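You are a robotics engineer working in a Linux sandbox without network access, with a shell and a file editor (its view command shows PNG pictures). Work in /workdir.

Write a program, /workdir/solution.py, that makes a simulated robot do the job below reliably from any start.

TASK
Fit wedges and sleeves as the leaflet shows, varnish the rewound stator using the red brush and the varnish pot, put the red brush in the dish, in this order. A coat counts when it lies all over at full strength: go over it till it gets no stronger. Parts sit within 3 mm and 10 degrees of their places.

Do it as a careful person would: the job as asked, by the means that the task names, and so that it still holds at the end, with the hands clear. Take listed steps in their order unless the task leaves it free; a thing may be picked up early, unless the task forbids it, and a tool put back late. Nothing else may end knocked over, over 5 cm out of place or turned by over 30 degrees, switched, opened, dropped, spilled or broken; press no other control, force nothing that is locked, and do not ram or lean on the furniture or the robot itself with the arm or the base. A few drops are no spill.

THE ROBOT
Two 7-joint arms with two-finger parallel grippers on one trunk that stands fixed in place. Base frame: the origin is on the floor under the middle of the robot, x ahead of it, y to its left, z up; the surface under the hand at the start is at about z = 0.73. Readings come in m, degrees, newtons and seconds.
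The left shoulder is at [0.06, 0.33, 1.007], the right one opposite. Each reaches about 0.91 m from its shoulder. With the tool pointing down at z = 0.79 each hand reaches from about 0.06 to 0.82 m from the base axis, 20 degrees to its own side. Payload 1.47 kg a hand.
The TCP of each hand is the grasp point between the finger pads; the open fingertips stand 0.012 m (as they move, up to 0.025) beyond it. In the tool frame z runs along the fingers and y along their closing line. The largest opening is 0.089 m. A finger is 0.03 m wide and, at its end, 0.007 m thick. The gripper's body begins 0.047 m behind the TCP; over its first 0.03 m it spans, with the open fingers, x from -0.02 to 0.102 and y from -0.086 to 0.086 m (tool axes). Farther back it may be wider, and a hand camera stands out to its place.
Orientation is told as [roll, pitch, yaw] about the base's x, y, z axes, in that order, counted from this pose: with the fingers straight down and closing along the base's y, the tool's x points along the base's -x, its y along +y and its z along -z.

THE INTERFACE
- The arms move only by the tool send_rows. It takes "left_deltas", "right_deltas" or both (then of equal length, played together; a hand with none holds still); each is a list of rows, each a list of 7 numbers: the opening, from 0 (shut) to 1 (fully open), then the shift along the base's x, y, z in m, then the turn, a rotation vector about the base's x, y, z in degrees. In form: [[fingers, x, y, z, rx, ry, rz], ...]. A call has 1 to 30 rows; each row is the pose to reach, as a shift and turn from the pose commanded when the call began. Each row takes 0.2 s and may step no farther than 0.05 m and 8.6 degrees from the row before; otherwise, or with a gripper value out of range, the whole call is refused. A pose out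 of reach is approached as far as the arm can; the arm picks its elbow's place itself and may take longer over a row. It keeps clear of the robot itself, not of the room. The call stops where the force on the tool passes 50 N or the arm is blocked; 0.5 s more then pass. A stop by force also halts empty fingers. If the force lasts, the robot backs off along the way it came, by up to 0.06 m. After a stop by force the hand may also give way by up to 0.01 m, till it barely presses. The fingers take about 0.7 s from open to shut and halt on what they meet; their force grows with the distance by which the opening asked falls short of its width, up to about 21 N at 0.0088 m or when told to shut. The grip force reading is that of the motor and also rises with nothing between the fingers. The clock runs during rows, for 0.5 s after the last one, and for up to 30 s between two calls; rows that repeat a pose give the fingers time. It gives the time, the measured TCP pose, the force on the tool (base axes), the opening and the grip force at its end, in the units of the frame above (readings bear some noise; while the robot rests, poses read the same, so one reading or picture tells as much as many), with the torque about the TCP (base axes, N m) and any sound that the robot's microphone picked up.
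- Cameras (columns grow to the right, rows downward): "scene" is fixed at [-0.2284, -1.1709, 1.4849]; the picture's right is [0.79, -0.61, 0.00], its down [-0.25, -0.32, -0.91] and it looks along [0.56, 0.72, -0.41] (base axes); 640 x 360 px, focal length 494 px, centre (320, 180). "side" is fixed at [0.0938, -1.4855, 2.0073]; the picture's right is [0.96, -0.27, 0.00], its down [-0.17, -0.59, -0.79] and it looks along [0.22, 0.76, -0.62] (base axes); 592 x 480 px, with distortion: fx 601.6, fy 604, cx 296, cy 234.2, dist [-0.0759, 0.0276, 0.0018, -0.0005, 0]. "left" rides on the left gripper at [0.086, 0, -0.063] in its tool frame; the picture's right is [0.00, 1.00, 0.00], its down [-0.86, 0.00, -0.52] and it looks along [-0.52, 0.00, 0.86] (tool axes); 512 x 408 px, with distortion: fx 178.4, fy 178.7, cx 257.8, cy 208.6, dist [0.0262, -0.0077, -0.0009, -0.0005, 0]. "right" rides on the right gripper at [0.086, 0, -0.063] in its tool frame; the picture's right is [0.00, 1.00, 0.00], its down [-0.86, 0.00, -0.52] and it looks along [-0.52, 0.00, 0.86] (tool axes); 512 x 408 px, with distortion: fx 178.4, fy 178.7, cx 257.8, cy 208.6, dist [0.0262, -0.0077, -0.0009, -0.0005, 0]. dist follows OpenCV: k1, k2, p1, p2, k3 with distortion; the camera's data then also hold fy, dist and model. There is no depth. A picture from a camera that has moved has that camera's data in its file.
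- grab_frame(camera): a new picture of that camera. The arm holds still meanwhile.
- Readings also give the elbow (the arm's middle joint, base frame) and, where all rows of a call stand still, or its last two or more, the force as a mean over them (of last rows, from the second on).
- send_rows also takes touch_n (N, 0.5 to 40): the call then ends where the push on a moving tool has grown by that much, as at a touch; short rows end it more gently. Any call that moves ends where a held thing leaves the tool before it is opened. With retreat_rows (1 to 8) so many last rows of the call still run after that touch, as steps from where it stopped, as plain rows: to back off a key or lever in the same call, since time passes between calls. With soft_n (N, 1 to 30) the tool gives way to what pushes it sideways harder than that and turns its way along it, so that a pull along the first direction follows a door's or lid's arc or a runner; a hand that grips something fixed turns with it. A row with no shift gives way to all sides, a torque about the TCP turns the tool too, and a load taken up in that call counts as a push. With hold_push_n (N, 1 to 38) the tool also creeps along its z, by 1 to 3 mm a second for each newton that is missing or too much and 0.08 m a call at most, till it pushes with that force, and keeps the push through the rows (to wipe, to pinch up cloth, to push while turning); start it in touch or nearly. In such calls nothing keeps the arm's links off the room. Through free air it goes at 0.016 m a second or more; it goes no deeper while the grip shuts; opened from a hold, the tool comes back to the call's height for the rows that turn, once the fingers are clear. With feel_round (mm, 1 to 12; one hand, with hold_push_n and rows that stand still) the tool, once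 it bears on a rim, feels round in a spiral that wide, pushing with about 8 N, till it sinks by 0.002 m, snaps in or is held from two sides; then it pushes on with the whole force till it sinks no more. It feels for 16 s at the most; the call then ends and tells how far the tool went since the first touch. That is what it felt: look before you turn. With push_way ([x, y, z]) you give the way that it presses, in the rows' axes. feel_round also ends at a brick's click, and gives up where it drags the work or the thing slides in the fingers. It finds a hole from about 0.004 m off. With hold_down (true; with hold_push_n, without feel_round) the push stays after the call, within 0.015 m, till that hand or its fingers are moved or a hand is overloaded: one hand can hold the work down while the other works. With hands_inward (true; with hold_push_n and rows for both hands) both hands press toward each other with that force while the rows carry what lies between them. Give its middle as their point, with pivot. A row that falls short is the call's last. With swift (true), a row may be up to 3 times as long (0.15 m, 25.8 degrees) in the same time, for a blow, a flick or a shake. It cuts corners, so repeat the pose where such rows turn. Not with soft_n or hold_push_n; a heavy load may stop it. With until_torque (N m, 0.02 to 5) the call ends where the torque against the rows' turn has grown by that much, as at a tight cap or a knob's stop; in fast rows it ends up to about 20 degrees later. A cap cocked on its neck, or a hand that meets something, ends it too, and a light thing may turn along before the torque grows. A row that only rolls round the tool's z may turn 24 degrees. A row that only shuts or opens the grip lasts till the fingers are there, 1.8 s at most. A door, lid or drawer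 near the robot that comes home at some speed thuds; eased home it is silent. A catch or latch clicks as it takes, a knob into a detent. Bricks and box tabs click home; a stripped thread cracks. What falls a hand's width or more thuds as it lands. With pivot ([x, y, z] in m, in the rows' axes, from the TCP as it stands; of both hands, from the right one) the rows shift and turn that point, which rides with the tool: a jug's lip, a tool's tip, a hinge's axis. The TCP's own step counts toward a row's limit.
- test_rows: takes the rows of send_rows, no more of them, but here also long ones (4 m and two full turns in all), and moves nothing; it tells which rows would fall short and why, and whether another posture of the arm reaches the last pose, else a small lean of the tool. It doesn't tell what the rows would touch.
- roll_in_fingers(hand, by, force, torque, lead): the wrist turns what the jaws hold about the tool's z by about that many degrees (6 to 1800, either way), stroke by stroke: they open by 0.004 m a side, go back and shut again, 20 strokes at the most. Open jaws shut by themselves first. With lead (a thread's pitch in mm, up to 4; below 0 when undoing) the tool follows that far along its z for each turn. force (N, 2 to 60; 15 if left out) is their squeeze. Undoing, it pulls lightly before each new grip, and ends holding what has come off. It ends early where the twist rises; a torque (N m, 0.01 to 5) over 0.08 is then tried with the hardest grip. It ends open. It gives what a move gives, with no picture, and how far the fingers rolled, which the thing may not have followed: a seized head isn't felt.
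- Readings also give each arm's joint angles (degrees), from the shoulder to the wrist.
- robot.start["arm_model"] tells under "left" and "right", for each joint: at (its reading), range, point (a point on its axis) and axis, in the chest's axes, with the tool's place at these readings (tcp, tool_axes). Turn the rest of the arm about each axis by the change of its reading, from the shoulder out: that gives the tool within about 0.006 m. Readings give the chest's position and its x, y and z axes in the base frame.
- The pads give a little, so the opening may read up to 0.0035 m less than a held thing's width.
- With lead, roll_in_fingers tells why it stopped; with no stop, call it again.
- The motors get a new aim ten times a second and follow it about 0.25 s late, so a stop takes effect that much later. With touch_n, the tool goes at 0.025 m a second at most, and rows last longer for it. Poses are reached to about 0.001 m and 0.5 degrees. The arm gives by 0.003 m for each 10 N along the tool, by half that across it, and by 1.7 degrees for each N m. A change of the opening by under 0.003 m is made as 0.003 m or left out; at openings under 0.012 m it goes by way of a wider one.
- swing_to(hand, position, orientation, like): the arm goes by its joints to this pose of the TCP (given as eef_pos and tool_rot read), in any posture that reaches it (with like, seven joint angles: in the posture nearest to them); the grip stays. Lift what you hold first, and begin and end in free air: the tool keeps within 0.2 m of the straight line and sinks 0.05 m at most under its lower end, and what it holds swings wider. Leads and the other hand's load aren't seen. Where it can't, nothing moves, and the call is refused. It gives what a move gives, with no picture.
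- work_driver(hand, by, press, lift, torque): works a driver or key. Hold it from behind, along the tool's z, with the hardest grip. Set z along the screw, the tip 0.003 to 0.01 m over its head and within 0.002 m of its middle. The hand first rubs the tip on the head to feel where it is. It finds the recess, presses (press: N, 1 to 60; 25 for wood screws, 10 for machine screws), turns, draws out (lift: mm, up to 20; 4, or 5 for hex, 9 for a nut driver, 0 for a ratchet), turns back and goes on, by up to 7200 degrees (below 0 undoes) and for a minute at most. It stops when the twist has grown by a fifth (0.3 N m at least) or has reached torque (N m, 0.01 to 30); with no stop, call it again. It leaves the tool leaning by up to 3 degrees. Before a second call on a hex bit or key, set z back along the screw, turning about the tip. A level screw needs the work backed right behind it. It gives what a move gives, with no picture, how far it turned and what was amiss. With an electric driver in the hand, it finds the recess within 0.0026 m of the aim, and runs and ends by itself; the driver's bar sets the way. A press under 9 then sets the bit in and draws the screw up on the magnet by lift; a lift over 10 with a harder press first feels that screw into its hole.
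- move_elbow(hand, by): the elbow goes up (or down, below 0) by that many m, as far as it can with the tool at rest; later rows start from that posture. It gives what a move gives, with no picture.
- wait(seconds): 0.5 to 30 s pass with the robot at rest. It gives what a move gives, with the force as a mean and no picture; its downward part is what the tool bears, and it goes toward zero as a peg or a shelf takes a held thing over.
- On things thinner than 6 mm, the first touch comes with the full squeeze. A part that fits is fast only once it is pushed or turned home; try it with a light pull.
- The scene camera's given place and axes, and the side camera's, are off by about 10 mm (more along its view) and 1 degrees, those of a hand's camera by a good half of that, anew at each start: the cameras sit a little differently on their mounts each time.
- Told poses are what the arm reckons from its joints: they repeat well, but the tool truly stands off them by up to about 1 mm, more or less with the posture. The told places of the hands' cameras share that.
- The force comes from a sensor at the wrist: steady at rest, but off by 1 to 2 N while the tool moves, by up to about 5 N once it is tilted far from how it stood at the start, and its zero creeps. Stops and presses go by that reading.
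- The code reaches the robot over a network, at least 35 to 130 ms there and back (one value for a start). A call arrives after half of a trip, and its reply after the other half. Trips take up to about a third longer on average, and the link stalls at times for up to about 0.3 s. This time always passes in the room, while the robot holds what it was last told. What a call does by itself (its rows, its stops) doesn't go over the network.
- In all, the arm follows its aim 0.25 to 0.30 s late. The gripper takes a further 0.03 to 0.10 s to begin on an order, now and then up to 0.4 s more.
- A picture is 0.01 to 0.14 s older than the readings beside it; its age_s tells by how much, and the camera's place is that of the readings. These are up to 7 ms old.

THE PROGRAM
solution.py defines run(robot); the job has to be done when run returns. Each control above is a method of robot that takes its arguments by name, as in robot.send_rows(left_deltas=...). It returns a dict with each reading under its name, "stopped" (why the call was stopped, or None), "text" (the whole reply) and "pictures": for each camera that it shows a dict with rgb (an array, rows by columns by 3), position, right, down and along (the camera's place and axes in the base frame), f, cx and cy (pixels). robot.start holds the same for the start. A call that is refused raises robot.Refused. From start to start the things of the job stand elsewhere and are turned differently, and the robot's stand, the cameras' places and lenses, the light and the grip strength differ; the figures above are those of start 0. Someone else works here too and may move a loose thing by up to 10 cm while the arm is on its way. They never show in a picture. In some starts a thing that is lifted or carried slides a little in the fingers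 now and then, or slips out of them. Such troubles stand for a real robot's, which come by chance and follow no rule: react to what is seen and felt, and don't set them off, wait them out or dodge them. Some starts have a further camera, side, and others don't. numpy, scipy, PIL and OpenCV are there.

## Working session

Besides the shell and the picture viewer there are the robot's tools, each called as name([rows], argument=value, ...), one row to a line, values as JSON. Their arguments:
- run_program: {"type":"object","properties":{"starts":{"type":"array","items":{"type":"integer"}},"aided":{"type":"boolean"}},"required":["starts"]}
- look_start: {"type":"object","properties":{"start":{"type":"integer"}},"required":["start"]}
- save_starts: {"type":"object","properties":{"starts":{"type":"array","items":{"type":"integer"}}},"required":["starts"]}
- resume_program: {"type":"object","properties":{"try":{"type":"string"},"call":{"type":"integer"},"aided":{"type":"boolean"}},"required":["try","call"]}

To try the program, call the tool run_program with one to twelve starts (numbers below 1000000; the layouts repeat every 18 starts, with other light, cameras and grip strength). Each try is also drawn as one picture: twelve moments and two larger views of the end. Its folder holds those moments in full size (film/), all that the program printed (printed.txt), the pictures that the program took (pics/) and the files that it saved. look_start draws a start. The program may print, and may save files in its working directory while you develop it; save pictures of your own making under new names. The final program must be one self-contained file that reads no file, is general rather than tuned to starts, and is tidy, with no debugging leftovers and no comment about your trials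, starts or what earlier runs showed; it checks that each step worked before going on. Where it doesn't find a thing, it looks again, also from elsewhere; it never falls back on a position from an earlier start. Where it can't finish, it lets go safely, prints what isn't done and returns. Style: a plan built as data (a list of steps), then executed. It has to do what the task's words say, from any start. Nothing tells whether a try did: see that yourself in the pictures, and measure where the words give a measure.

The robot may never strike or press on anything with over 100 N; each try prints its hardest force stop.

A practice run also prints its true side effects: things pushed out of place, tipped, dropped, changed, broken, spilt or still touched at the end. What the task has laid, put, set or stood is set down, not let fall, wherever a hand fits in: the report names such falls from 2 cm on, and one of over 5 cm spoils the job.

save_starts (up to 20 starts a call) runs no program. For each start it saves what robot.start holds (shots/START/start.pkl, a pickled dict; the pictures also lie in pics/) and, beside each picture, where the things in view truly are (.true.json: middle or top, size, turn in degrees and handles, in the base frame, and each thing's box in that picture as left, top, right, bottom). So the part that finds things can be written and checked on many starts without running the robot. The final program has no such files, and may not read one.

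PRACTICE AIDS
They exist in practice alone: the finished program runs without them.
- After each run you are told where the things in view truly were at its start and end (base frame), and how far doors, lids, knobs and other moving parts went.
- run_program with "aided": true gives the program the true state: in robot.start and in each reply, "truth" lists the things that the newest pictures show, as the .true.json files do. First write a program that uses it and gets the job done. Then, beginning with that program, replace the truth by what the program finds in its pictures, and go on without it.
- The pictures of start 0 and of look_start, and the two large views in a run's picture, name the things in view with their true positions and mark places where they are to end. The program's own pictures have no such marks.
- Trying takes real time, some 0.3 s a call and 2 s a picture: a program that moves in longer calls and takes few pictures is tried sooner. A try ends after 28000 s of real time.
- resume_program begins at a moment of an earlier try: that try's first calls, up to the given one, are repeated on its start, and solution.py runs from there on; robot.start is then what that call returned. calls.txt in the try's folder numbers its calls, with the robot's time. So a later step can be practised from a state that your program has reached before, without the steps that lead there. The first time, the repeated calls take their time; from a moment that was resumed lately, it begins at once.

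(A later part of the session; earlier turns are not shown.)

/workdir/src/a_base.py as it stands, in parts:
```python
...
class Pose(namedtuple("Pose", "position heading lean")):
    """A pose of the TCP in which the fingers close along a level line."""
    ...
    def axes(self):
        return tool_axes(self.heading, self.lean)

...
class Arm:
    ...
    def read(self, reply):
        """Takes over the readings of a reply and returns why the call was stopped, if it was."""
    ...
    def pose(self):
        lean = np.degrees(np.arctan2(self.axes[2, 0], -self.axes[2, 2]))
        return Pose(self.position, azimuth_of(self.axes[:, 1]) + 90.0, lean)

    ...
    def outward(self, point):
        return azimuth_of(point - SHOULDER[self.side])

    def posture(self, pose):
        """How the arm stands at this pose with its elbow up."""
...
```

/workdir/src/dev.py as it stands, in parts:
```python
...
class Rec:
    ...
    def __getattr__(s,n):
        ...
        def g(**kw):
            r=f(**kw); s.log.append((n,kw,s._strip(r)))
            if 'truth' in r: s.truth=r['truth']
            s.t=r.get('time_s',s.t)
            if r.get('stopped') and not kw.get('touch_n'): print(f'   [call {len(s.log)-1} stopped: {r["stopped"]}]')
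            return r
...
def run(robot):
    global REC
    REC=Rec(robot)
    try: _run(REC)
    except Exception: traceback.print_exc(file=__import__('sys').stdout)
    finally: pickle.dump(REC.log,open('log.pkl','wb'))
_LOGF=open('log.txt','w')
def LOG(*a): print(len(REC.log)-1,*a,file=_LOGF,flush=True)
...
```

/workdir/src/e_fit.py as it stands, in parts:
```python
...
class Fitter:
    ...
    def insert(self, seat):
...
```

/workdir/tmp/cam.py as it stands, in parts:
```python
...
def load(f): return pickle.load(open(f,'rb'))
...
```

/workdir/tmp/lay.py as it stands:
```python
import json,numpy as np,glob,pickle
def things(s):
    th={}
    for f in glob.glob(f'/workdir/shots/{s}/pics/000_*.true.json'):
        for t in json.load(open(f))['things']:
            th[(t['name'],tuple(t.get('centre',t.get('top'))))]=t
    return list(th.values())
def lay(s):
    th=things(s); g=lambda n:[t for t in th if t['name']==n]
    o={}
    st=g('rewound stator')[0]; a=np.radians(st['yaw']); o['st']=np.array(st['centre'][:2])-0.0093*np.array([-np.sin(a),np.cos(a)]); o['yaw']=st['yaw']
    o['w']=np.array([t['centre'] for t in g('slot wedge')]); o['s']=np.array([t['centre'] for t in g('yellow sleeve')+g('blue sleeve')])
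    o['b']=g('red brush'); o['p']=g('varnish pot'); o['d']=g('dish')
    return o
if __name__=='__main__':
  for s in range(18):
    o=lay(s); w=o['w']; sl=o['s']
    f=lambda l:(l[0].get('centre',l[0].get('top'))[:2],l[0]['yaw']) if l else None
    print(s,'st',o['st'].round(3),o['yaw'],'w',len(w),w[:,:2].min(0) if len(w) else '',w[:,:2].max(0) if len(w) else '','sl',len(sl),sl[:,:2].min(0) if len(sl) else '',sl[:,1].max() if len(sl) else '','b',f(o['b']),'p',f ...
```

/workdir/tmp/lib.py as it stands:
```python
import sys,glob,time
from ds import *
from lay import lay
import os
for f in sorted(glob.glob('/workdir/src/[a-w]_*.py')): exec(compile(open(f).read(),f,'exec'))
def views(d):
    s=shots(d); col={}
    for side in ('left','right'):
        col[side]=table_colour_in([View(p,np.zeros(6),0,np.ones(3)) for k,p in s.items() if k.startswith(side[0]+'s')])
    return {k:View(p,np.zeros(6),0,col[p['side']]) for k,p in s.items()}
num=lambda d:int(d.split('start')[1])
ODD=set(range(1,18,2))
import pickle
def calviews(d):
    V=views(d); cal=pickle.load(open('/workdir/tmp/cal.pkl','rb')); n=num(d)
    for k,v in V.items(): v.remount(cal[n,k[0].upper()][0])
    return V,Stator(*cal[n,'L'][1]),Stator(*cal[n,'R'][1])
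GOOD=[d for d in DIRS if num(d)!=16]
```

View /workdir/runs/020_start0/film.png

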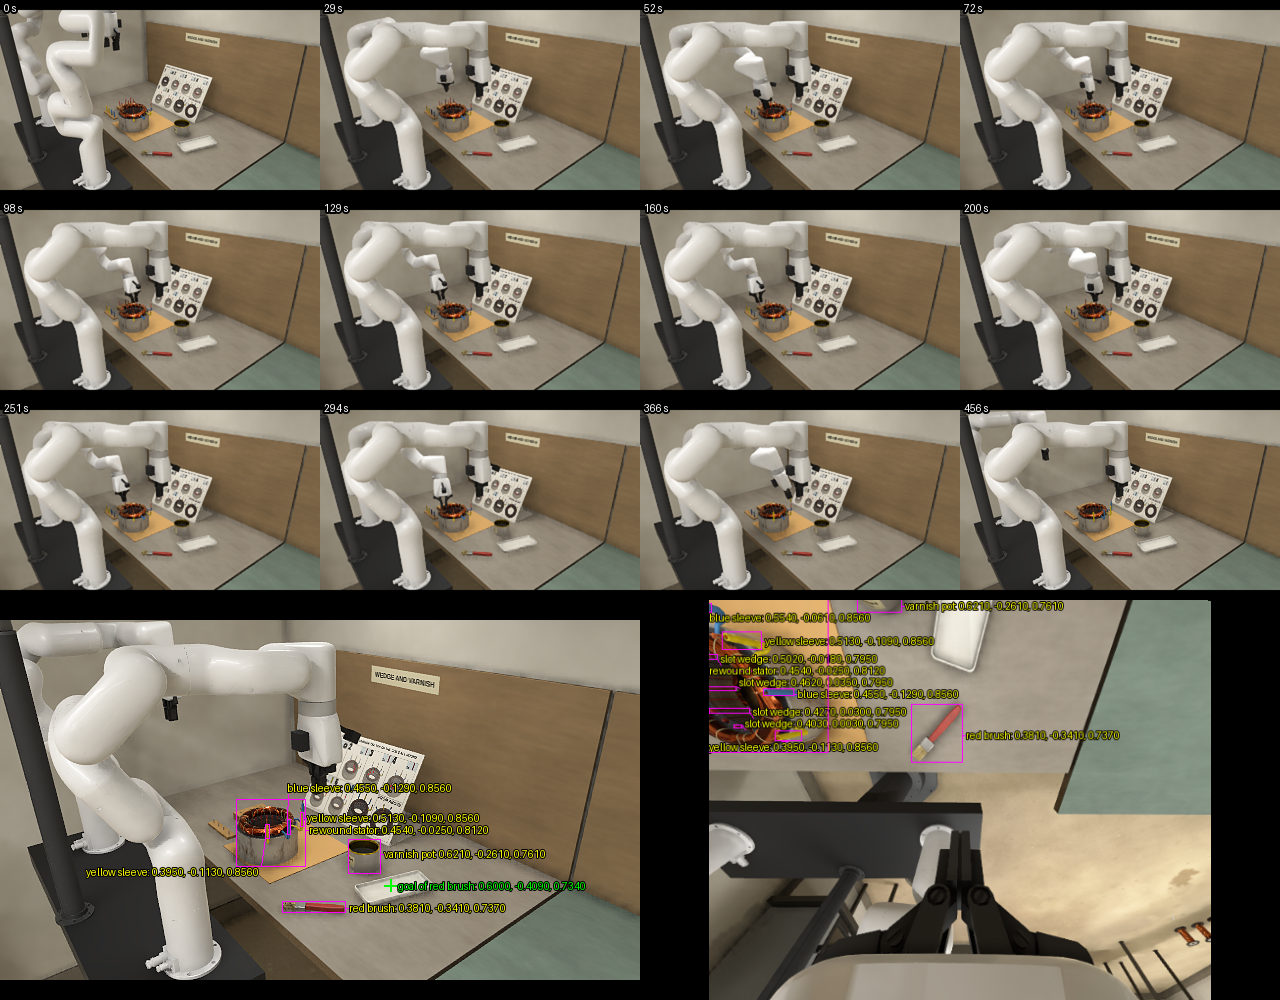

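run_program(starts=[2,3,5,9,11,13,16,17], aided=true)

```text
start 2: the program ran to its end; ended at 464 s after 290 calls; force stops 0; side effects: none; picture: runs/021_start2/film.png
truly, at the start (base frame, m): slot wedge middle [0.642, 0.381, 0.768], turned 0.0 degrees; slot wedge middle [0.642, 0.345, 0.768], turned 0.0 degrees; slot wedge middle [0.642, 0.309, 0.768], turned 0.0 degrees; slot wedge middle [0.688, 0.381, 0.768], turned 0.0 degrees; slot wedge middle [0.688, 0.345, 0.768], turned 0.0 degrees; slot wedge middle [0.688, 0.309, 0.768], turned 0.0 degrees; slot wedge middle [0.728, 0.381, 0.768], turned 0.0 degrees; slot wedge middle [0.728, 0.345, 0.768], turned 0.0 degrees; slot wedge middle [0.722, 0.309, 0.768], turned 0.0 degrees; yellow sleeve middle [0.55, 0.399, 0.761], turned -90.0 degrees; blue sleeve middle [0.55, 0.327, 0.761], turned -90.0 degrees; yellow sleeve middle [0.55, 0.363, 0.761], turned -90.0 degrees; blue sleeve middle [0.55, 0.291, 0.761], turned -90.0 degrees; red brush middle [0.495, -0.122, 0.737], turned 100.0 degrees; rewound stator middle [0.648, 0.148, 0.812], turned 100.0 degrees; varnish pot middle [0.83, -0.099, 0.761], turned 83.0 degrees
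truly, at the end (base frame, m): slot wedge middle [0.605, 0.15, 0.795], turned -5.0 degrees; slot wedge middle [0.705, 0.168, 0.795], turned -158.0 degrees; slot wedge middle [0.683, 0.106, 0.795], turned -61.0 degrees; slot wedge middle [0.705, 0.132, 0.795], turned -20.0 degrees; slot wedge middle [0.648, 0.099, 0.795], turned -101.0 degrees; slot wedge middle [0.683, 0.195, 0.795], turned 54.0 degrees; slot wedge middle [0.618, 0.117, 0.795], turned 39.0 degrees; slot wedge middle [0.648, 0.201, 0.795], turned -78.0 degrees; slot wedge middle [0.618, 0.183, 0.795], turned 145.0 degrees; yellow sleeve middle [0.556, 0.1, 0.856], turned -16.0 degrees; blue sleeve middle [0.546, 0.163, 0.856], turned -6.0 degrees; yellow sleeve middle [0.57, 0.219, 0.856], turned -144.0 degrees; blue sleeve middle [0.598, 0.056, 0.856], turned -118.0 degrees; red brush middle [0.495, -0.122, 0.737], turned 100.0 degrees; rewound stator middle [0.648, 0.148, 0.812], turned 100.0 degrees; varnish pot middle [0.83, -0.099, 0.761], turned 83.0 degrees

start 3: the program ran to its end; ended at 477 s after 294 calls; force stops 0; side effects: none; picture: runs/021_start3/film.png
truly, at the start (base frame, m): slot wedge middle [0.592, 0.381, 0.768], turned 0.0 degrees; slot wedge middle [0.592, 0.345, 0.768], turned 0.0 degrees; slot wedge middle [0.592, 0.309, 0.768], turned 0.0 degrees; slot wedge middle [0.638, 0.381, 0.768], turned 0.0 degrees; slot wedge middle [0.638, 0.345, 0.768], turned 0.0 degrees; slot wedge middle [0.638, 0.309, 0.768], turned 0.0 degrees; slot wedge middle [0.678, 0.381, 0.768], turned 0.0 degrees; slot wedge middle [0.678, 0.345, 0.768], turned 0.0 degrees; slot wedge middle [0.672, 0.309, 0.768], turned 0.0 degrees; yellow sleeve middle [0.5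, 0.399, 0.761], turned -90.0 degrees; blue sleeve middle [0.5, 0.327, 0.761], turned -90.0 degrees; yellow sleeve middle [0.5, 0.363, 0.761], turned -90.0 degrees; blue sleeve middle [0.5, 0.291, 0.761], turned -90.0 degrees; red brush middle [0.536, -0.098, 0.737], turned 71.0 degrees; rewound stator middle [0.657, 0.174, 0.812], turned -179.0 degrees; varnish pot middle [0.666, -0.105, 0.761], turned 18.0 degrees
truly, at the end (base frame, m): slot wedge middle [0.706, 0.168, 0.795], turned -18.0 degrees; slot wedge middle [0.684, 0.14, 0.795], turned 126.0 degrees; slot wedge middle [0.705, 0.202, 0.795], turned 20.0 degrees; slot wedge middle [0.647, 0.234, 0.795], turned -78.0 degrees; slot wedge middle [0.649, 0.133, 0.795], turned -99.0 degrees; slot wedge middle [0.605, 0.183, 0.795], turned 1.0 degrees; slot wedge middle [0.618, 0.15, 0.795], turned 41.0 degrees; slot wedge middle [0.682, 0.229, 0.795], turned 61.0 degrees; slot wedge middle [0.617, 0.217, 0.795], turned 138.0 degrees; yellow sleeve middle [0.689, 0.076, 0.856], turned -71.0 degrees; blue sleeve middle [0.741, 0.111, 0.856], turned -65.0 degrees; yellow sleeve middle [0.575, 0.108, 0.856], turned -157.0 degrees; blue sleeve middle [0.628, 0.076, 0.856], turned -125.0 degrees; red brush middle [0.536, -0.098, 0.737], turned 71.0 degrees; rewound stator middle [0.657, 0.174, 0.812], turned -179.0 degrees; varnish pot middle [0.666, -0.105, 0.761], turned 18.0 degrees

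start 5: the program ran to its end; ended at 331 s after 220 calls; force stops 0; side effects: none; picture: runs/021_start5/film.png
truly, at the start (base frame, m): slot wedge middle [0.588, 0.181, 0.768], turned 0.0 degrees; slot wedge middle [0.588, 0.145, 0.768], turned 0.0 degrees; slot wedge middle [0.588, 0.109, 0.768], turned 0.0 degrees; slot wedge middle [0.628, 0.181, 0.768], turned 0.0 degrees; slot wedge middle [0.628, 0.145, 0.768], turned 0.0 degrees; yellow sleeve middle [0.45, 0.199, 0.761], turned -90.0 degrees; blue sleeve middle [0.45, 0.127, 0.761], turned -90.0 degrees; yellow sleeve middle [0.45, 0.163, 0.761], turned -90.0 degrees; blue sleeve middle [0.45, 0.091, 0.761], turned -90.0 degrees; red brush middle [0.359, 0.047, 0.737], turned -96.0 degrees; rewound stator middle [0.611, -0.036, 0.812], turned 106.0 degrees; varnish pot middle [0.413, -0.356, 0.761], turned -16.0 degrees; dish top [0.633, -0.392, 0.734], turned -66.0 degrees
truly, at the end (base frame, m): slot wedge middle [0.61, -0.05, 0.735], turned -44.0 degrees; slot wedge middle [0.569, -0.039, 0.795], turned 6.0 degrees; slot wedge middle [0.65, -0.075, 0.795], turned -53.0 degrees; yellow sleeve middle [0.45, 0.199, 0.761], turned -90.0 degrees; blue sleeve middle [0.45, 0.127, 0.761], turned -90.0 degrees; yellow sleeve middle [0.45, 0.163, 0.761], turned -90.0 degrees; blue sleeve middle [0.45, 0.091, 0.761], turned -90.0 degrees; red brush middle [0.359, 0.047, 0.737], turned -96.0 degrees; rewound stator middle [0.611, -0.036, 0.812], turned 106.0 degrees; varnish pot middle [0.413, -0.356, 0.761], turned -16.0 degrees; dish top [0.633, -0.392, 0.734], turned -66.0 degrees; drip sheet middle [0.555, -0.09, 0.732], turned -90.0 degrees
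   [call 220 stopped: stopped in row 3 (left hand): the arm was blocked (forearm on something outside); the commanded pose is now the measured one]
Traceback (most recent call last):
  File "solution.py", line 890, in run
    try: _run(REC)
         ~~~~^^^^^
  File "solution.py", line 860, in run
    F.find_parts(*SLEEVES.values())
    ~~~~~~~~~~~~^^^^^^^^^^^^^^^^^^^
  File "solution.py", line 723, in find_parts
    views = [self.look_from(arm.pose_to_see(middle, 1.02, twist, lean, slant))
             ~~~~~~~~~~~~~~^^^^^^^^^^^^^^^^^^^^^^^^^^^^^^^^^^^^^^^^^^^^^^^^^^^
  File "solution.py", line 693, in look_from
    self.arm.move(pose)
    ~~~~~~~~~~~~~^^^^^^
  File "solution.py", line 269, in move
    raise Trouble(stopped)
<run_path>.Trouble: stopped in row 3 (left hand): the arm was blocked (forearm on something outside); the commanded pose is now the measured one

start 9: the program ran to its end; ended at 326 s after 209 calls; force stops 0; side effects: pressed on wallx+ with the arm or base; picture: runs/021_start9/film.png
truly, at the start (base frame, m): slot wedge middle [0.592, 0.231, 0.768], turned 0.0 degrees; slot wedge middle [0.592, 0.195, 0.768], turned 0.0 degrees; slot wedge middle [0.592, 0.159, 0.768], turned 0.0 degrees; slot wedge middle [0.638, 0.231, 0.768], turned 0.0 degrees; slot wedge middle [0.638, 0.195, 0.768], turned 0.0 degrees; slot wedge middle [0.638, 0.159, 0.768], turned 0.0 degrees; slot wedge middle [0.678, 0.231, 0.768], turned 0.0 degrees; slot wedge middle [0.678, 0.195, 0.768], turned 0.0 degrees; yellow sleeve middle [0.5, 0.249, 0.761], turned -90.0 degrees; blue sleeve middle [0.5, 0.177, 0.761], turned -90.0 degrees; yellow sleeve middle [0.5, 0.213, 0.761], turned -90.0 degrees; blue sleeve middle [0.5, 0.141, 0.761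], turned -90.0 degrees; red brush middle [0.441, -0.225, 0.738], turned 58.0 degrees; rewound stator middle [0.637, -0.05, 0.812], turned -16.0 degrees; varnish pot middle [0.598, -0.255, 0.761], turned -162.0 degrees; dish top [0.65, -0.425, 0.734], turned -90.0 degrees
truly, at the end (base frame, m): slot wedge middle [0.681, -0.038, 0.795], turned 24.0 degrees; slot wedge middle [0.596, -0.094, 0.795], turned 44.0 degrees; slot wedge middle [0.622, -0.009, 0.795], turned -76.0 degrees; slot wedge middle [0.684, -0.073, 0.795], turned -16.0 degrees; slot wedge middle [0.663, -0.102, 0.795], turned -58.0 degrees; yellow sleeve middle [0.5, 0.249, 0.761], turned -90.0 degrees; blue sleeve middle [0.5, 0.177, 0.761], turned -90.0 degrees; yellow sleeve middle [0.5, 0.213, 0.761], turned -90.0 degrees; blue sleeve middle [0.5, 0.141, 0.761], turned -90.0 degrees; red brush middle [0.441, -0.225, 0.738], turned 58.0 degrees; rewound stator middle [0.637, -0.05, 0.812], turned -16.0 degrees; varnish pot middle [0.598, -0.255, 0.761], turned -162.0 degrees; dish top [0.65, -0.425, 0.734], turned -90.0 degrees; drip sheet middle [0.605, -0.04, 0.732], turned -90.0 degrees
   [call 209 stopped: stopped in row 4 (left hand): the arm was blocked; the commanded pose is now the measured one]
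Traceback (most recent call last):
  File "solution.py", line 890, in run
    try: _run(REC)
         ~~~~^^^^^
  File "solution.py", line 860, in run
    F.find_parts(*SLEEVES.values())
    ~~~~~~~~~~~~^^^^^^^^^^^^^^^^^^^
  File "solution.py", line 723, in find_parts
    views = [self.look_from(arm.pose_to_see(middle, 1.02, twist, lean, slant))
             ~~~~~~~~~~~~~~^^^^^^^^^^^^^^^^^^^^^^^^^^^^^^^^^^^^^^^^^^^^^^^^^^^
  File "solution.py", line 693, in look_from
    self.arm.move(pose)
    ~~~~~~~~~~~~~^^^^^^
  File "solution.py", line 269, in move
    raise Trouble(stopped)
<run_path>.Trouble: stopped in row 4 (left hand): the arm was blocked; the commanded pose is now the measured one

start 11: the program ran to its end; ended at 313 s after 217 calls; force stops 0; side effects: pressed on wallx+ with the arm or base; picture: runs/021_start11/film.png
truly, at the start (base frame, m): slot wedge middle [0.642, 0.195, 0.768], turned 0.0 degrees; slot wedge middle [0.688, 0.231, 0.768], turned 0.0 degrees; slot wedge middle [0.688, 0.195, 0.768], turned 0.0 degrees; slot wedge middle [0.688, 0.159, 0.768], turned 0.0 degrees; slot wedge middle [0.728, 0.231, 0.768], turned 0.0 degrees; slot wedge middle [0.728, 0.195, 0.768], turned 0.0 degrees; yellow sleeve middle [0.55, 0.249, 0.761], turned -90.0 degrees; blue sleeve middle [0.55, 0.177, 0.761], turned -90.0 degrees; yellow sleeve middle [0.55, 0.213, 0.761], turned -90.0 degrees; blue sleeve middle [0.55, 0.141, 0.761], turned -90.0 degrees; red brush middle [0.511, -0.349, 0.737], turned 117.0 degrees; rewound stator middle [0.725, 0.008, 0.812], turned -167.0 degrees; varnish pot middle [0.638, -0.295, 0.761], turned -66.0 degrees; dish top [0.674, -0.43, 0.734], turned -90.0 degrees
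truly, at the end (base frame, m): slot wedge middle [0.766, 0.046, 0.795], turned -142.0 degrees; slot wedge middle [0.774, 0.011, 0.795], turned -7.0 degrees; slot wedge middle [0.758, -0.02, 0.795], turned -42.0 degrees; slot wedge middle [0.726, -0.035, 0.795], turned 93.0 degrees; slot wedge middle [0.673, 0.006, 0.795], turned 15.0 degrees; slot wedge middle [0.677, 0.041, 0.795], turned -27.0 degrees; yellow sleeve middle [0.55, 0.249, 0.761], turned -90.0 degrees; blue sleeve middle [0.55, 0.177, 0.761], turned -90.0 degrees; yellow sleeve middle [0.55, 0.213, 0.761], turned -90.0 degrees; blue sleeve middle [0.55, 0.141, 0.761], turned -90.0 degrees; red brush middle [0.511, -0.349, 0.737], turned 117.0 degrees; rewound stator middle [0.725, 0.008, 0.812], turned -167.0 degrees; varnish pot middle [0.638, -0.295, 0.761], turned -66.0 degrees; dish top [0.674, -0.43, 0.734], turned -90.0 degrees; drip sheet middle [0.655, -0.04, 0.732], turned -90.0 degrees
   [call 217 stopped: stopped in row 10 (left hand): the arm was blocked (forearm on something outside); the commanded pose is now the measured one]
Traceback (most recent call last):
  File "solution.py", line 890, in run
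    try: _run(REC)
         ~~~~^^^^^
  File "solution.py", line 860, in run
    F.find_parts(*SLEEVES.values())
    ~~~~~~~~~~~~^^^^^^^^^^^^^^^^^^^
  File "solution.py", line 723, in find_parts
    views = [self.look_from(arm.pose_to_see(middle, 1.02, twist, lean, slant))
             ~~~~~~~~~~~~~~^^^^^^^^^^^^^^^^^^^^^^^^^^^^^^^^^^^^^^^^^^^^^^^^^^^
  File "solution.py", line 693, in look_from
    self.arm.move(pose)
    ~~~~~~~~~~~~~^^^^^^
  File "solution.py", line 269, in move
    raise Trouble(stopped)
<run_path>.Trouble: stopped in row 10 (left hand): the arm was blocked (forearm on something outside); the commanded pose is now the measured one

start 13: the program ran to its end; ended at 84 s after 51 calls; force stops 0; side effects: rw wedge8 is still touched; picture: runs/021_start13/film.png
truly, at the start (base frame, m): slot wedge middle [0.492, 0.281, 0.768], turned 0.0 degrees; slot wedge middle [0.492, 0.245, 0.768], turned 0.0 degrees; slot wedge middle [0.492, 0.209, 0.768], turned 0.0 degrees; slot wedge middle [0.538, 0.281, 0.768], turned 0.0 degrees; slot wedge middle [0.538, 0.245, 0.768], turned 0.0 degrees; slot wedge middle [0.538, 0.209, 0.768], turned 0.0 degrees; slot wedge middle [0.578, 0.281, 0.768], turned 0.0 degrees; slot wedge middle [0.578, 0.245, 0.768], turned 0.0 degrees; slot wedge middle [0.572, 0.209, 0.768], turned 0.0 degrees; yellow sleeve middle [0.4, 0.299, 0.761], turned -90.0 degrees; blue sleeve middle [0.4, 0.227, 0.761], turned -90.0 degrees; yellow sleeve middle [0.4, 0.263, 0.761], turned -90.0 degrees; blue sleeve middle [0.4, 0.191, 0.761], turned -90.0 degrees; red brush middle [0.317, 0.061, 0.737], turned -89.0 degrees; rewound stator middle [0.526, -0.006, 0.812], turned -95.0 degrees; varnish pot middle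 [0.63, -0.203, 0.761], turned -72.0 degrees
truly, at the end (base frame, m): slot wedge middle [0.492, 0.281, 0.768], turned 0.0 degrees; slot wedge middle [0.492, 0.245, 0.768], turned 0.0 degrees; slot wedge middle [0.492, 0.209, 0.768], turned 0.0 degrees; slot wedge middle [0.538, 0.281, 0.768], turned 0.0 degrees; slot wedge middle [0.538, 0.245, 0.768], turned 0.0 degrees; slot wedge middle [0.538, 0.209, 0.768], turned 0.0 degrees; slot wedge middle [0.512, -0.056, 0.795], turned -95.0 degrees; slot wedge middle [0.578, 0.245, 0.768], turned 0.0 degrees; slot wedge middle [0.548, -0.031, 0.94], turned -51.0 degrees; yellow sleeve middle [0.4, 0.299, 0.761], turned -90.0 degrees; blue sleeve middle [0.4, 0.227, 0.761], turned -90.0 degrees; yellow sleeve middle [0.4, 0.263, 0.761], turned -90.0 degrees; blue sleeve middle [0.4, 0.191, 0.761], turned -90.0 degrees; red brush middle [0.317, 0.061, 0.737], turned -89.0 degrees; rewound stator middle [0.526, -0.006, 0.812], turned -95.0 degrees; varnish pot middle [0.63, -0.203, 0.761], turned -72.0 degrees
Traceback (most recent call last):
  File "solution.py", line 890, in run
    try: _run(REC)
         ~~~~^^^^^
  File "solution.py", line 858, in run
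    for i in range(9): F.fit([F.seat(WEDGE,k) for k in slots[i:]])
                       ~~~~~^^^^^^^^^^^^^^^^^^^^^^^^^^^^^^^^^^^^^^
  File "solution.py", line 852, in fit
    self.insert(seats[0])
    ~~~~~~~~~~~^^^^^^^^^^
  File "solution.py", line 819, in insert
    arm.move(self.carry_pose(hover, hold), hover)
    ~~~~~~~~^^^^^^^^^^^^^^^^^^^^^^^^^^^^^^^^^^^^^
  File "solution.py", line 276, in move
    raise Trouble(f"the {self.side} arm does not get to its pose")
<run_path>.Trouble: the left arm does not get to its pose

start 16: the program ran to its end; ended at 301 s after 204 calls; force stops 0; side effects: none; picture: runs/021_start16/film.png
truly, at the start (base frame, m): slot wedge middle [0.542, 0.181, 0.768], turned 0.0 degrees; slot wedge middle [0.542, 0.145, 0.768], turned 0.0 degrees; slot wedge middle [0.542, 0.109, 0.768], turned 0.0 degrees; slot wedge middle [0.588, 0.181, 0.768], turned 0.0 degrees; slot wedge middle [0.588, 0.145, 0.768], turned 0.0 degrees; slot wedge middle [0.588, 0.109, 0.768], turned 0.0 degrees; slot wedge middle [0.628, 0.181, 0.768], turned 0.0 degrees; slot wedge middle [0.628, 0.145, 0.768], turned 0.0 degrees; slot wedge middle [0.622, 0.109, 0.768], turned 0.0 degrees; yellow sleeve middle [0.45, 0.199, 0.761], turned -90.0 degrees; blue sleeve middle [0.45, 0.127, 0.761], turned -90.0 degrees; yellow sleeve middle [0.45, 0.163, 0.761], turned -90.0 degrees; blue sleeve middle [0.45, 0.091, 0.761], turned -90.0 degrees; red brush middle [0.478, -0.283, 0.737], turned 0.0 degrees; rewound stator middle [0.604, -0.104, 0.812], turned -115.0 degrees; varnish pot middle [0.713, -0.327, 0.761], turned -171.0 degrees
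truly, at the end (base frame, m): slot wedge middle [0.6, -0.048, 0.795], turned 85.0 degrees; slot wedge middle [0.631, -0.063, 0.795], turned -135.0 degrees; slot wedge middle [0.647, -0.095, 0.795], turned -175.0 degrees; slot wedge middle [0.545, -0.087, 0.795], turned -14.0 degrees; slot wedge middle [0.566, -0.058, 0.795], turned -55.0 degrees; slot wedge middle [0.548, -0.121, 0.795], turned 25.0 degrees; slot wedge middle [0.573, -0.146, 0.795], turned 64.0 degrees; slot wedge middle [0.638, -0.129, 0.795], turned -34.0 degrees; slot wedge middle [0.609, -0.15, 0.795], turned -75.0 degrees; yellow sleeve middle [0.45, 0.199, 0.761], turned -90.0 degrees; blue sleeve middle [0.45, 0.127, 0.761], turned -90.0 degrees; yellow sleeve middle [0.45, 0.163, 0.761], turned -90.0 degrees; blue sleeve middle [0.45, 0.091, 0.761], turned -90.0 degrees; red brush middle [0.478, -0.283, 0.737], turned 0.0 degrees; rewound stator middle [0.604, -0.104, 0.812], turned -115.0 degrees; varnish pot middle [0.713, -0.327, 0.761], turned -171.0 degrees
Traceback (most recent call last):
  File "solution.py", line 890, in run
    try: _run(REC)
         ~~~~^^^^^
  File "solution.py", line 863, in run
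    for i in range(2): F.fit([F.seat(SLEEVES[c],a) for a in leads[i:]])
                       ~~~~~^^^^^^^^^^^^^^^^^^^^^^^^^^^^^^^^^^^^^^^^^^^
  File "solution.py", line 847, in fit
    transfer = self.choose(seats)
  File "solution.py", line 782, in choose
    return table[0][linear_sum_assignment(costs[:len(picks)])[1][0]]
                    ~~~~~~~~~~~~~~~~~~~~~~~~~~~~~~~~~~~~~~~~~~~~^^^
IndexError: index 0 is out of bounds for axis 0 with size 0

start 17: the program ran to its end; ended at 443 s after 299 calls; force stops 0; side effects: none; picture: runs/021_start17/film.png
truly, at the start (base frame, m): slot wedge middle [0.638, 0.231, 0.768], turned 0.0 degrees; slot wedge middle [0.638, 0.195, 0.768], turned 0.0 degrees; slot wedge middle [0.638, 0.159, 0.768], turned 0.0 degrees; slot wedge middle [0.678, 0.231, 0.768], turned 0.0 degrees; slot wedge middle [0.678, 0.195, 0.768], turned 0.0 degrees; yellow sleeve middle [0.5, 0.249, 0.761], turned -90.0 degrees; blue sleeve middle [0.5, 0.177, 0.761], turned -90.0 degrees; yellow sleeve middle [0.5, 0.213, 0.761], turned -90.0 degrees; blue sleeve middle [0.5, 0.141, 0.761], turned -90.0 degrees; red brush middle [0.548, -0.274, 0.737], turned -153.0 degrees; rewound stator middle [0.661, -0.004, 0.812], turned -2.0 degrees; varnish pot middle [0.707, -0.26, 0.761], turned -170.0 degrees; dish top [0.644, -0.427, 0.734], turned -69.0 degrees
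truly, at the end (base frame, m): slot wedge middle [0.612, -0.031, 0.795], turned 18.0 degrees; slot wedge middle [0.701, 0.018, 0.795], turned 38.0 degrees; slot wedge middle [0.613, 0.005, 0.795], turned -21.0 degrees; slot wedge middle [0.671, 0.036, 0.795], turned -99.0 degrees; slot wedge middle [0.637, 0.031, 0.795], turned -61.0 degrees; slot wedge middle [0.634, -0.058, 0.795], turned 59.0 degrees; slot wedge middle [0.7, -0.048, 0.795], turned -44.0 degrees; slot wedge middle [0.713, -0.015, 0.795], turned 1.0 degrees; slot wedge middle [0.669, -0.065, 0.795], turned 99.0 degrees; yellow sleeve middle [0.746, 0.058, 0.856], turned -71.0 degrees; blue sleeve middle [0.58, 0.063, 0.856], turned -164.0 degrees; yellow sleeve middle [0.634, 0.094, 0.856], turned -39.0 degrees; blue sleeve middle [0.694, 0.093, 0.856], turned 149.0 degrees; red brush middle [0.548, -0.274, 0.737], turned -153.0 degrees; rewound stator middle [0.661, -0.004, 0.812], turned -2.0 degrees; varnish pot middle [0.707, -0.26, 0.761], turned -170.0 degrees
   [call 299 stopped: stopped in row 12 (left hand): the arm was blocked (forearm on something outside); the commanded pose is now the measured one]
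Traceback (most recent call last):
  File "solution.py", line 890, in run
    try: _run(REC)
         ~~~~^^^^^
  File "solution.py", line 865, in run
    L.move(PARK['left'])
    ~~~~~~^^^^^^^^^^^^^^
  File "solution.py", line 269, in move
    raise Trouble(stopped)
<run_path>.Trouble: stopped in row 12 (left hand): the arm was blocked (forearm on something outside); the commanded pose is now the measured one
```

```bash
cd /workdir/tmp; cat > jl.py <<'E'
import sys,pickle,numpy as np
np.set_printoptions(suppress=True,linewidth=200)
d,a,b=sys.argv[1],int(sys.argv[2]),int(sys.argv[3]); side=sys.argv[4] if len(sys.argv)>4 else 'left'
log=pickle.load(open(f'/workdir/runs/{d}/log.pkl','rb'))
for i,(n,kw,r) in enumerate(log):
    if a<=i<=b and side+'_eef_pos' in r and (side+'_deltas' in kw or n!='send_rows'):
        rows=kw.get(side+'_deltas',[[0]*7])
        print(i,len(rows),np.round(r[side+'_eef_pos'],3),np.round(r[side+'_tool_rot']).astype(int),np.round(r[side+'_joint angles']).astype(int),'el',np.round(r[side+'_elbow'],2),'gap',r[side+'_finger_gap'],'F',r[side+'_force'],(r['stopped'] or '')[:50])
E
python jl.py 021_start9 196 209; python jl.py 021_start17 288 299;  python jl.py 021_start13 44 51; python jl.py 021_start5 215 220
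```

```text
196 2 [ 0.655 -0.092  0.896] [  0  20 124] [ 50  46 -24  72  32  50 -39] el [0.23 0.16 1.18] gap 0.0059 F [-0.1, -0.3, -0.1] 
197 2 [ 0.654 -0.091  0.897] [  0  20 123] [ 49  45 -24  72  32  50 -40] el [0.23 0.16 1.18] gap 0.0059 F [-0.2, -0.4, 0.2] 
198 13 [ 0.654 -0.091  0.884] [  0  20 123] [ 49  46 -23  73  33  49 -41] el [0.24 0.16 1.18] gap 0.0059 F [0.4, 0.4, 0.8] 
199 15 [ 0.654 -0.091  0.869] [  0  20 123] [ 49  47 -23  74  33  47 -41] el [0.24 0.16 1.17] gap 0.0059 F [0.7, 2.0, 1.1] 
200 1 [ 0.654 -0.091  0.869] [  0  20 123] [ 49  47 -23  74  33  47 -41] el [0.24 0.16 1.17] gap 0.0059 F [0.9, 2.1, 0.7] 
201 4 [ 0.654 -0.091  0.869] [  0  20 123] [ 49  47 -22  74  33  47 -41] el [0.24 0.16 1.17] gap 0.016 F [0.0, -0.4, -0.1] 
202 4 [ 0.654 -0.092  0.904] [  0  20 123] [ 50  45 -26  72  33  51 -40] el [0.23 0.16 1.18] gap 0.016 F [-0.1, -0.3, 0.0] 
204 3 [ 0.654 -0.091  0.984] [  0  20 123] [ 49  42 -26  63  30  62 -36] el [0.23 0.17 1.19] gap 0.016 F [-0.3, -0.2, 0.3] 
205 15 [0.413 0.098 0.937] [   0   15 -132] [104 -15 -60 130 -32  62 109] el [0.12 0.37 1.3 ] gap 0.0 F [-0.1, -0.1, 0.3] 
207 10 [0.464 0.206 0.937] [  0  15 163] [ 93 -49 -67 140 -57  60  41] el [0.12 0.53 1.22] gap 0.0 F [-0.3, -0.2, 0.1] 
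209 10 [0.47  0.234 0.94 ] [  0  15 146] [ 91 -57 -68 139 -58  64  20] el [0.11 0.57 1.18] gap 0.0 F [-0.6, -0.6, -0.2] stopped in row 4 (left hand): the arm was blocked;
288 2 [0.567 0.06  0.945] [   0   20 -177] [ 146  -30 -105  111  -53   55   68] el [0.22 0.38 1.25] gap 0.0077 F [-0.2, 0.5, 0.3] 
289 2 [0.567 0.06  0.945] [   0   20 -177] [ 146  -30 -105  111  -53   55   68] el [0.22 0.38 1.25] gap 0.0077 F [-0.2, 0.5, 0.3] 
290 2 [0.566 0.06  0.946] [   0   20 -177] [ 147  -30 -105  110  -53   56   67] el [0.22 0.38 1.25] gap 0.0077 F [-0.3, 0.2, 0.3] 
291 13 [0.566 0.06  0.934] [   0   20 -177] [ 148  -31 -106  111  -54   55   68] el [0.22 0.38 1.25] gap 0.0077 F [0.0, 0.6, 0.0] 
292 30 [0.566 0.061 0.892] [   0   20 -177] [ 151  -34 -111  113  -60   51   72] el [0.24 0.38 1.24] gap 0.0077 F [-0.1, 0.5, 0.3] 
293 1 [0.566 0.06  0.892] [   0   20 -177] [ 151  -34 -111  113  -60   51   72] el [0.24 0.38 1.24] gap 0.0077 F [-0.3, 0.4, 0.5] 
294 4 [0.566 0.061 0.892] [   0   20 -177] [ 151  -34 -111  113  -60   51   72] el [0.24 0.38 1.24] gap 0.0177 F [-0.3, 0.2, 0.3] 
295 6 [0.566 0.061 0.953] [   0   20 -177] [ 146  -30 -104  110  -52   57   66] el [0.22 0.38 1.25] gap 0.0177 F [-0.2, 0.4, 0.1] 
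297 8 [0.583 0.03  0.951] [  0  20 150] [ 146  -42 -101  106  -56   54   35] el [0.26 0.4  1.22] gap 0.0177 F [-0.6, -0.2, 0.3] 
299 12 [0.388 0.352 1.082] [  0   3 176] [ 73 -58 -44 124 -38  99  33] el [0.03 0.56 1.2 ] gap 0.0177 F [-0.6, 0.0, -0.1] stopped in row 12 (left hand): the arm was blocked
45 5 [0.575 0.198 0.809] [  0  20 -90] [ 159  -42 -128  102  -53   71  143] el [0.28 0.37 1.2 ] gap 0.0187 F [-0.3, -0.4, -0.3] 
46 4 [0.576 0.198 0.809] [  0  20 -90] [ 159  -41 -128  102  -53   71  144] el [0.28 0.37 1.2 ] gap 0.0027 F [-0.5, -0.1, -0.2] 
47 6 [0.575 0.198 0.839] [  0  20 -90] [ 158  -38 -127  102  -50   73  141] el [0.27 0.37 1.22] gap 0.0027 F [0.0, -0.3, -0.4] 
48 5 [0.575 0.198 0.981] [  0  20 -90] [ 156  -28 -121   91  -40   88  131] el [0.23 0.35 1.25] gap 0.0027 F [-0.4, -0.1, -0.3] 
50 1 [0.575 0.198 0.981] [  0  20 -90] [ 156  -28 -121   91  -40   88  131] el [0.23 0.36 1.25] gap 0.0027 F [-0.6, 0.2, -0.6] 
51 10 [ 0.539 -0.038  0.981] [   0   20 -141] [175 -57 -93  81 -75 101 114] el [0.31 0.3  1.17] gap 0.0027 F [-0.4, -0.6, -0.2] 
215 3 [0.645 0.021 0.986] [ 0 10 65] [ 38  45 -27  53  28  87 -99] el [0.26 0.2  1.18] gap 0.016 F [-0.7, -0.4, 0.6] 
216 21 [0.352 0.064 0.937] [   0   15 -140] [ 78 -14 -26 136 -25  60 105] el [0.08 0.36 1.3 ] gap 0.0 F [-0.3, -0.4, 0.0] 
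218 10 [0.418 0.164 0.937] [  0  15 155] [ 79 -35 -51 147 -39  48  29] el [0.07 0.48 1.26] gap 0.0 F [-0.6, -0.8, 0.2] 
220 10 [0.423 0.178 0.937] [ -1  14 145] [ 78 -37 -53 146 -38  48  15] el [0.07 0.49 1.26] gap 0.0 F [-0.2, -0.7, 0.0] stopped in row 3 (left hand): the arm was blocked 
```

View /workdir/runs/021_start9/film.png

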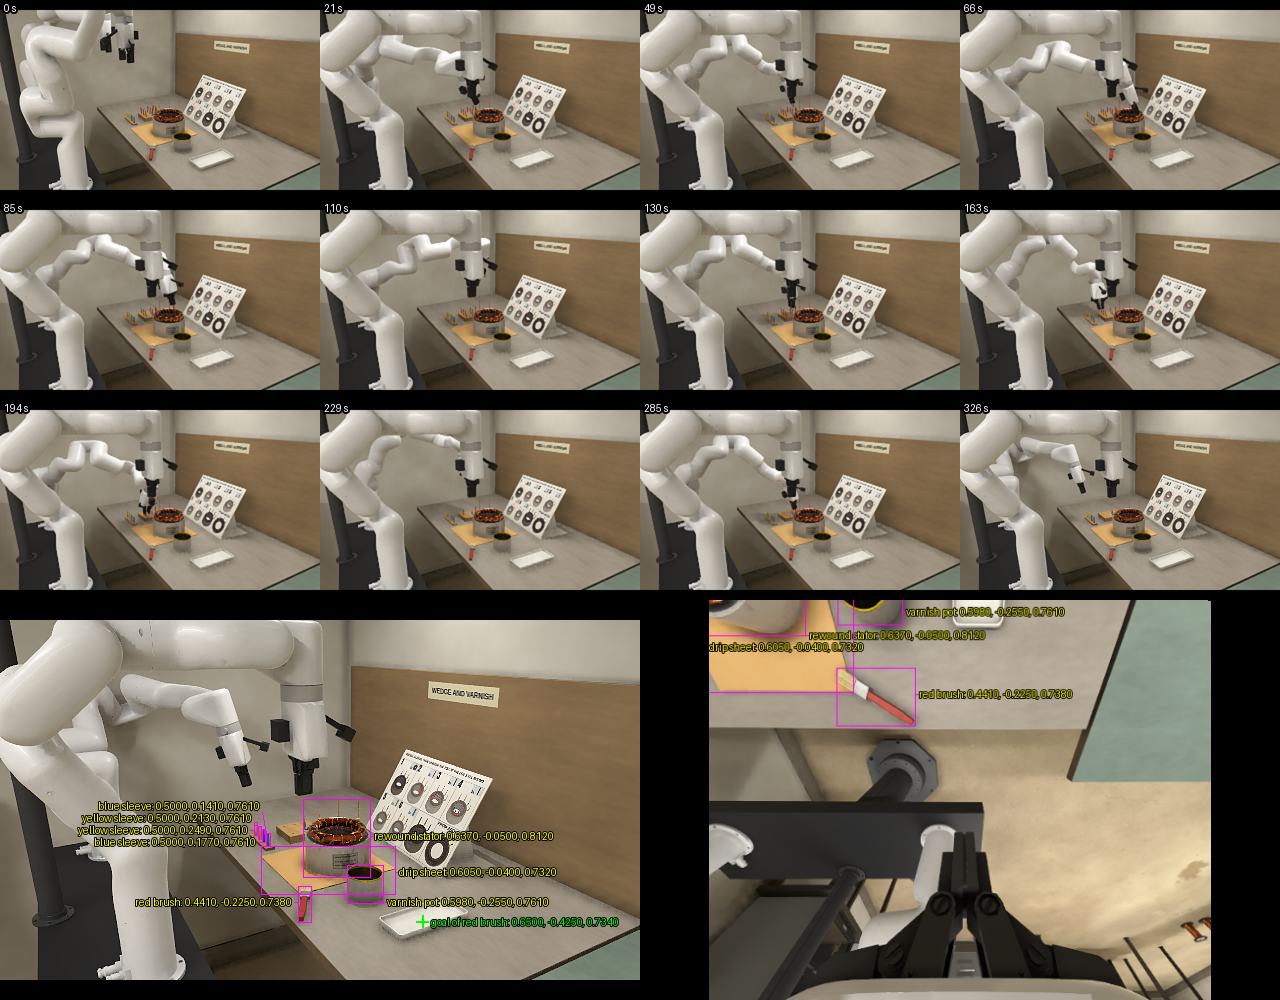

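```bash
cd /workdir
python - <<'E'
s=open('/workdir/src/dev.py').read()
s=s.replace("traceback.print_exc(file=__import__('sys').stdout)","traceback.print_exc(file=_LOGF); _LOGF.flush(); print('CRASH',traceback.format_exc().splitlines()[-1][:100])")
s=s.replace("print(f'   [call {len(s.log)-1} stopped: {r[\"stopped\"]}]')","LOG('STOPPED',r['stopped'])")
open('/workdir/src/dev.py','w').write(s)
E
grep -h -B4 -A2 touch runs/021_*/log.txt | cut -c1-150; echo; grep -h "tip " runs/021_*/log.txt | awk '{$1="";print}' | grep -E "off \[ ?-?([2-9]|[0-9][0-9])|None|[ -]([2-9]|[1-9][0-9])\.[0-9]* *\] tilt" | cut -c1-120; grep rods runs/021_start16/log.txt; grep -c "not where" runs/021_*/log.txt; sed -n 1,200p runs/021_start5/log.txt | grep -B5 -A3 "tilt [1-9][0-9]" | cut -c1-140 | head -30
```

```text
162 --- wedge 14 score 0.4 gap 0.003 lean 20 twist -56
172 tip [-3.  -0.3  0. ] true centre off [-1.9 -0.  -0.6] tilt 1
176 refit (8, array([ 0.39,  0.99, -0.17]), 0.11) true centre off [-1.6  0.4  0.5] tilt 0
180 err [1.  0.5 0.4]
181 touch -0.3 [-0.1 -0.3  0.1]
182 depth 0.015 [-0.1 -0.3  0.1] true centre off [-0.8  0.2  0.4] tilt 0
185 --- wedge 16 score 0.35 gap 0.006 lean 10 twist 72
--
196 --- wedge 16 score 0.4 gap 0.006 lean 10 twist -86
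205 tip [-2.4 -1.2  0. ] true centre off [-1.7  0.2  0.6] tilt 6
208 refit (17, array([ 0.27,  0.26, -0.01]), 0.05) true centre off [-0.5  0.2  0.8] tilt 1
209 err [-0.1 -0.2  0.1]
210 touch 0.6 [-0.7 -0.6  0.9]
211 depth 0.018 [-0.7 -0.6  0.9] true centre off [-1.2  0.4  0.9] tilt 1

 tip None true centre off [0.9 0.9 0.6] tilt 6
 tip [-2.1 0.3 0. ] true centre off [-2.5 -0.1 -0.2] tilt 0
 tip None true centre off [ 0.2 -1. 0.8] tilt 7
 tip [ 0.8 -1.3 0. ] true centre off [2.4 0.3 0.9] tilt 0
 tip None true centre off [-0.3 0.4 1. ] tilt 6
 tip None true centre off [-0.1 0.1 0.4] tilt 6
 tip None true centre off [-1.2 0.5 1.6] tilt 7
 tip None true centre off [ 0.1 -0.4 0.1] tilt 6
 tip None true centre off [ 1.4 -0.2 0.1] tilt 6
22 rods wedge [0.5, 0.49, 0.44, 0.43, 0.42, 0.38, 0.35, 0.35, 0.31]
204 rods yellow sleeve []
204 rods blue sleeve []
runs/021_start11/log.txt:2
runs/021_start13/log.txt:1
runs/021_start16/log.txt:1
runs/021_start17/log.txt:2
runs/021_start2/log.txt:3
runs/021_start3/log.txt:4
runs/021_start5/log.txt:2
runs/021_start9/log.txt:2
```

```bash
cd /workdir/tmp; cat > k4.py <<'E'
from lib import *
np.set_printoptions(suppress=True,precision=3,linewidth=170)
s=pickle.load(open('../shots/0/start.pkl','rb'))
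class Rb: start=s
def fk(m,q):
    R=np.eye(3); t=np.zeros(3)
    for a0,p,ax,qq in zip(m['at'],m['point'],m['axis'],q):
        r=Rotation.from_rotvec(np.array(ax)*np.radians(qq-a0)).as_matrix(); t=t+R@(np.array(p)-r@p); R=R@r
    return R@m['tcp']+t+s['chest position'],R@np.array(m['tool_axes']).T
def ik(side,pose):
    m=s['arm_model'][side]; A=Arm(Rb,side); po=A.posture(pose)
    best=None
    def f(x):
        p,R=fk(m,np.insert(x,2,0)); return np.r_[(p-pose.position)*10,Rotation.from_matrix(R@pose.axes.T).as_rotvec()]
    for j7 in (-120,0,120):
        r=least_squares(f,[A.outward(pose.position)+(85 if side=='left' else 0),10,90,0,70,j7])
        if r.cost<1e-8 and abs(r.x[5])<180 and r.x[4]>0: return np.insert(r.x,2,0)
if __name__=='__main__':
  for side in ('left','right'):
    m=s['arm_model'][side]; print(np.array(m['axis'])[:3],np.array(m['point'])[:2]); A=Arm(Rb,side); print(fk(m,m['at'])[1]-A.axes)
    for p,h,l in [((.5,.2,.9),0,0),((.6,0,.9),60,20),((.6,0,.9),-100,20),((.4,.1,1.0),-30,15),((.7,0,.9),-20,30)]:
        P=Pose(np.array(p)*([1,1,1] if side=='left' else [1,-1,1]),h,l); print(ik(side,P).round(1),np.round(A.posture(P),2),round(A.outward(P.position),1))
E
python k4.py
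```

```text
[[ 0.     0.    -1.   ]
 [ 0.73   0.684  0.   ]
 [ 0.232 -0.247 -0.941]] [[0.06 0.33 0.  ]
 [0.06 0.33 0.  ]]
[[ 0.  0.  0.]
 [ 0.  0.  0.]
 [-0.  0.  0.]]
[ 16.4   2.5   0.  125.7   0.   51.8  16.4] [ 0.41 51.89  0.   16.46] -16.5
[ 38.2  37.6   0.   76.3 -21.1  70.3 106.1] [  0.58  70.43  21.06 106.08] -31.4
[ 25.5  31.    0.   88.4  23.1  57.2 -86.5] [  0.55  57.28  23.06 -86.56] -31.4
[ 34.6 -23.6   0.  139.2  -1.6  49.5   5.5] [ 0.35 49.55  1.56  5.48] -34.1
[27.7 34.8  0.  91.6 -9.4 24.1 15.3] [ 0.54 24.17  9.38 15.39] -27.3
[[ 0.     0.     1.   ]
 [-0.658  0.753  0.   ]
 [-0.223 -0.195  0.955]] [[ 0.06 -0.33  0.  ]
 [ 0.06 -0.33  0.  ]]
[[-0.  0.  0.]
 [ 0.  0. -0.]
 [-0. -0. -0.]]
[ 16.5   2.5   0.  125.6   0.   51.9  16.5] [  0.41  51.89   0.   -16.46] 16.5
[ 29.1  23.9   0.  102.5  16.8  37.5 -42.8] [ 0.5  37.49 16.78 42.92] 31.4
[ 36.8  53.7   0.   47.  -13.6  94.1 137.6] [   0.63   94.11   13.58 -137.58] 31.4
[ 41.2 -16.5   0.  130.5 -16.1  62.   78.3] [  0.39  62.05  16.1  -78.33] 34.1
[ 33.   41.3   0.   76.4 -32.5  48.   72. ] [  0.58  48.03  32.46 -72.09] 27.3
```

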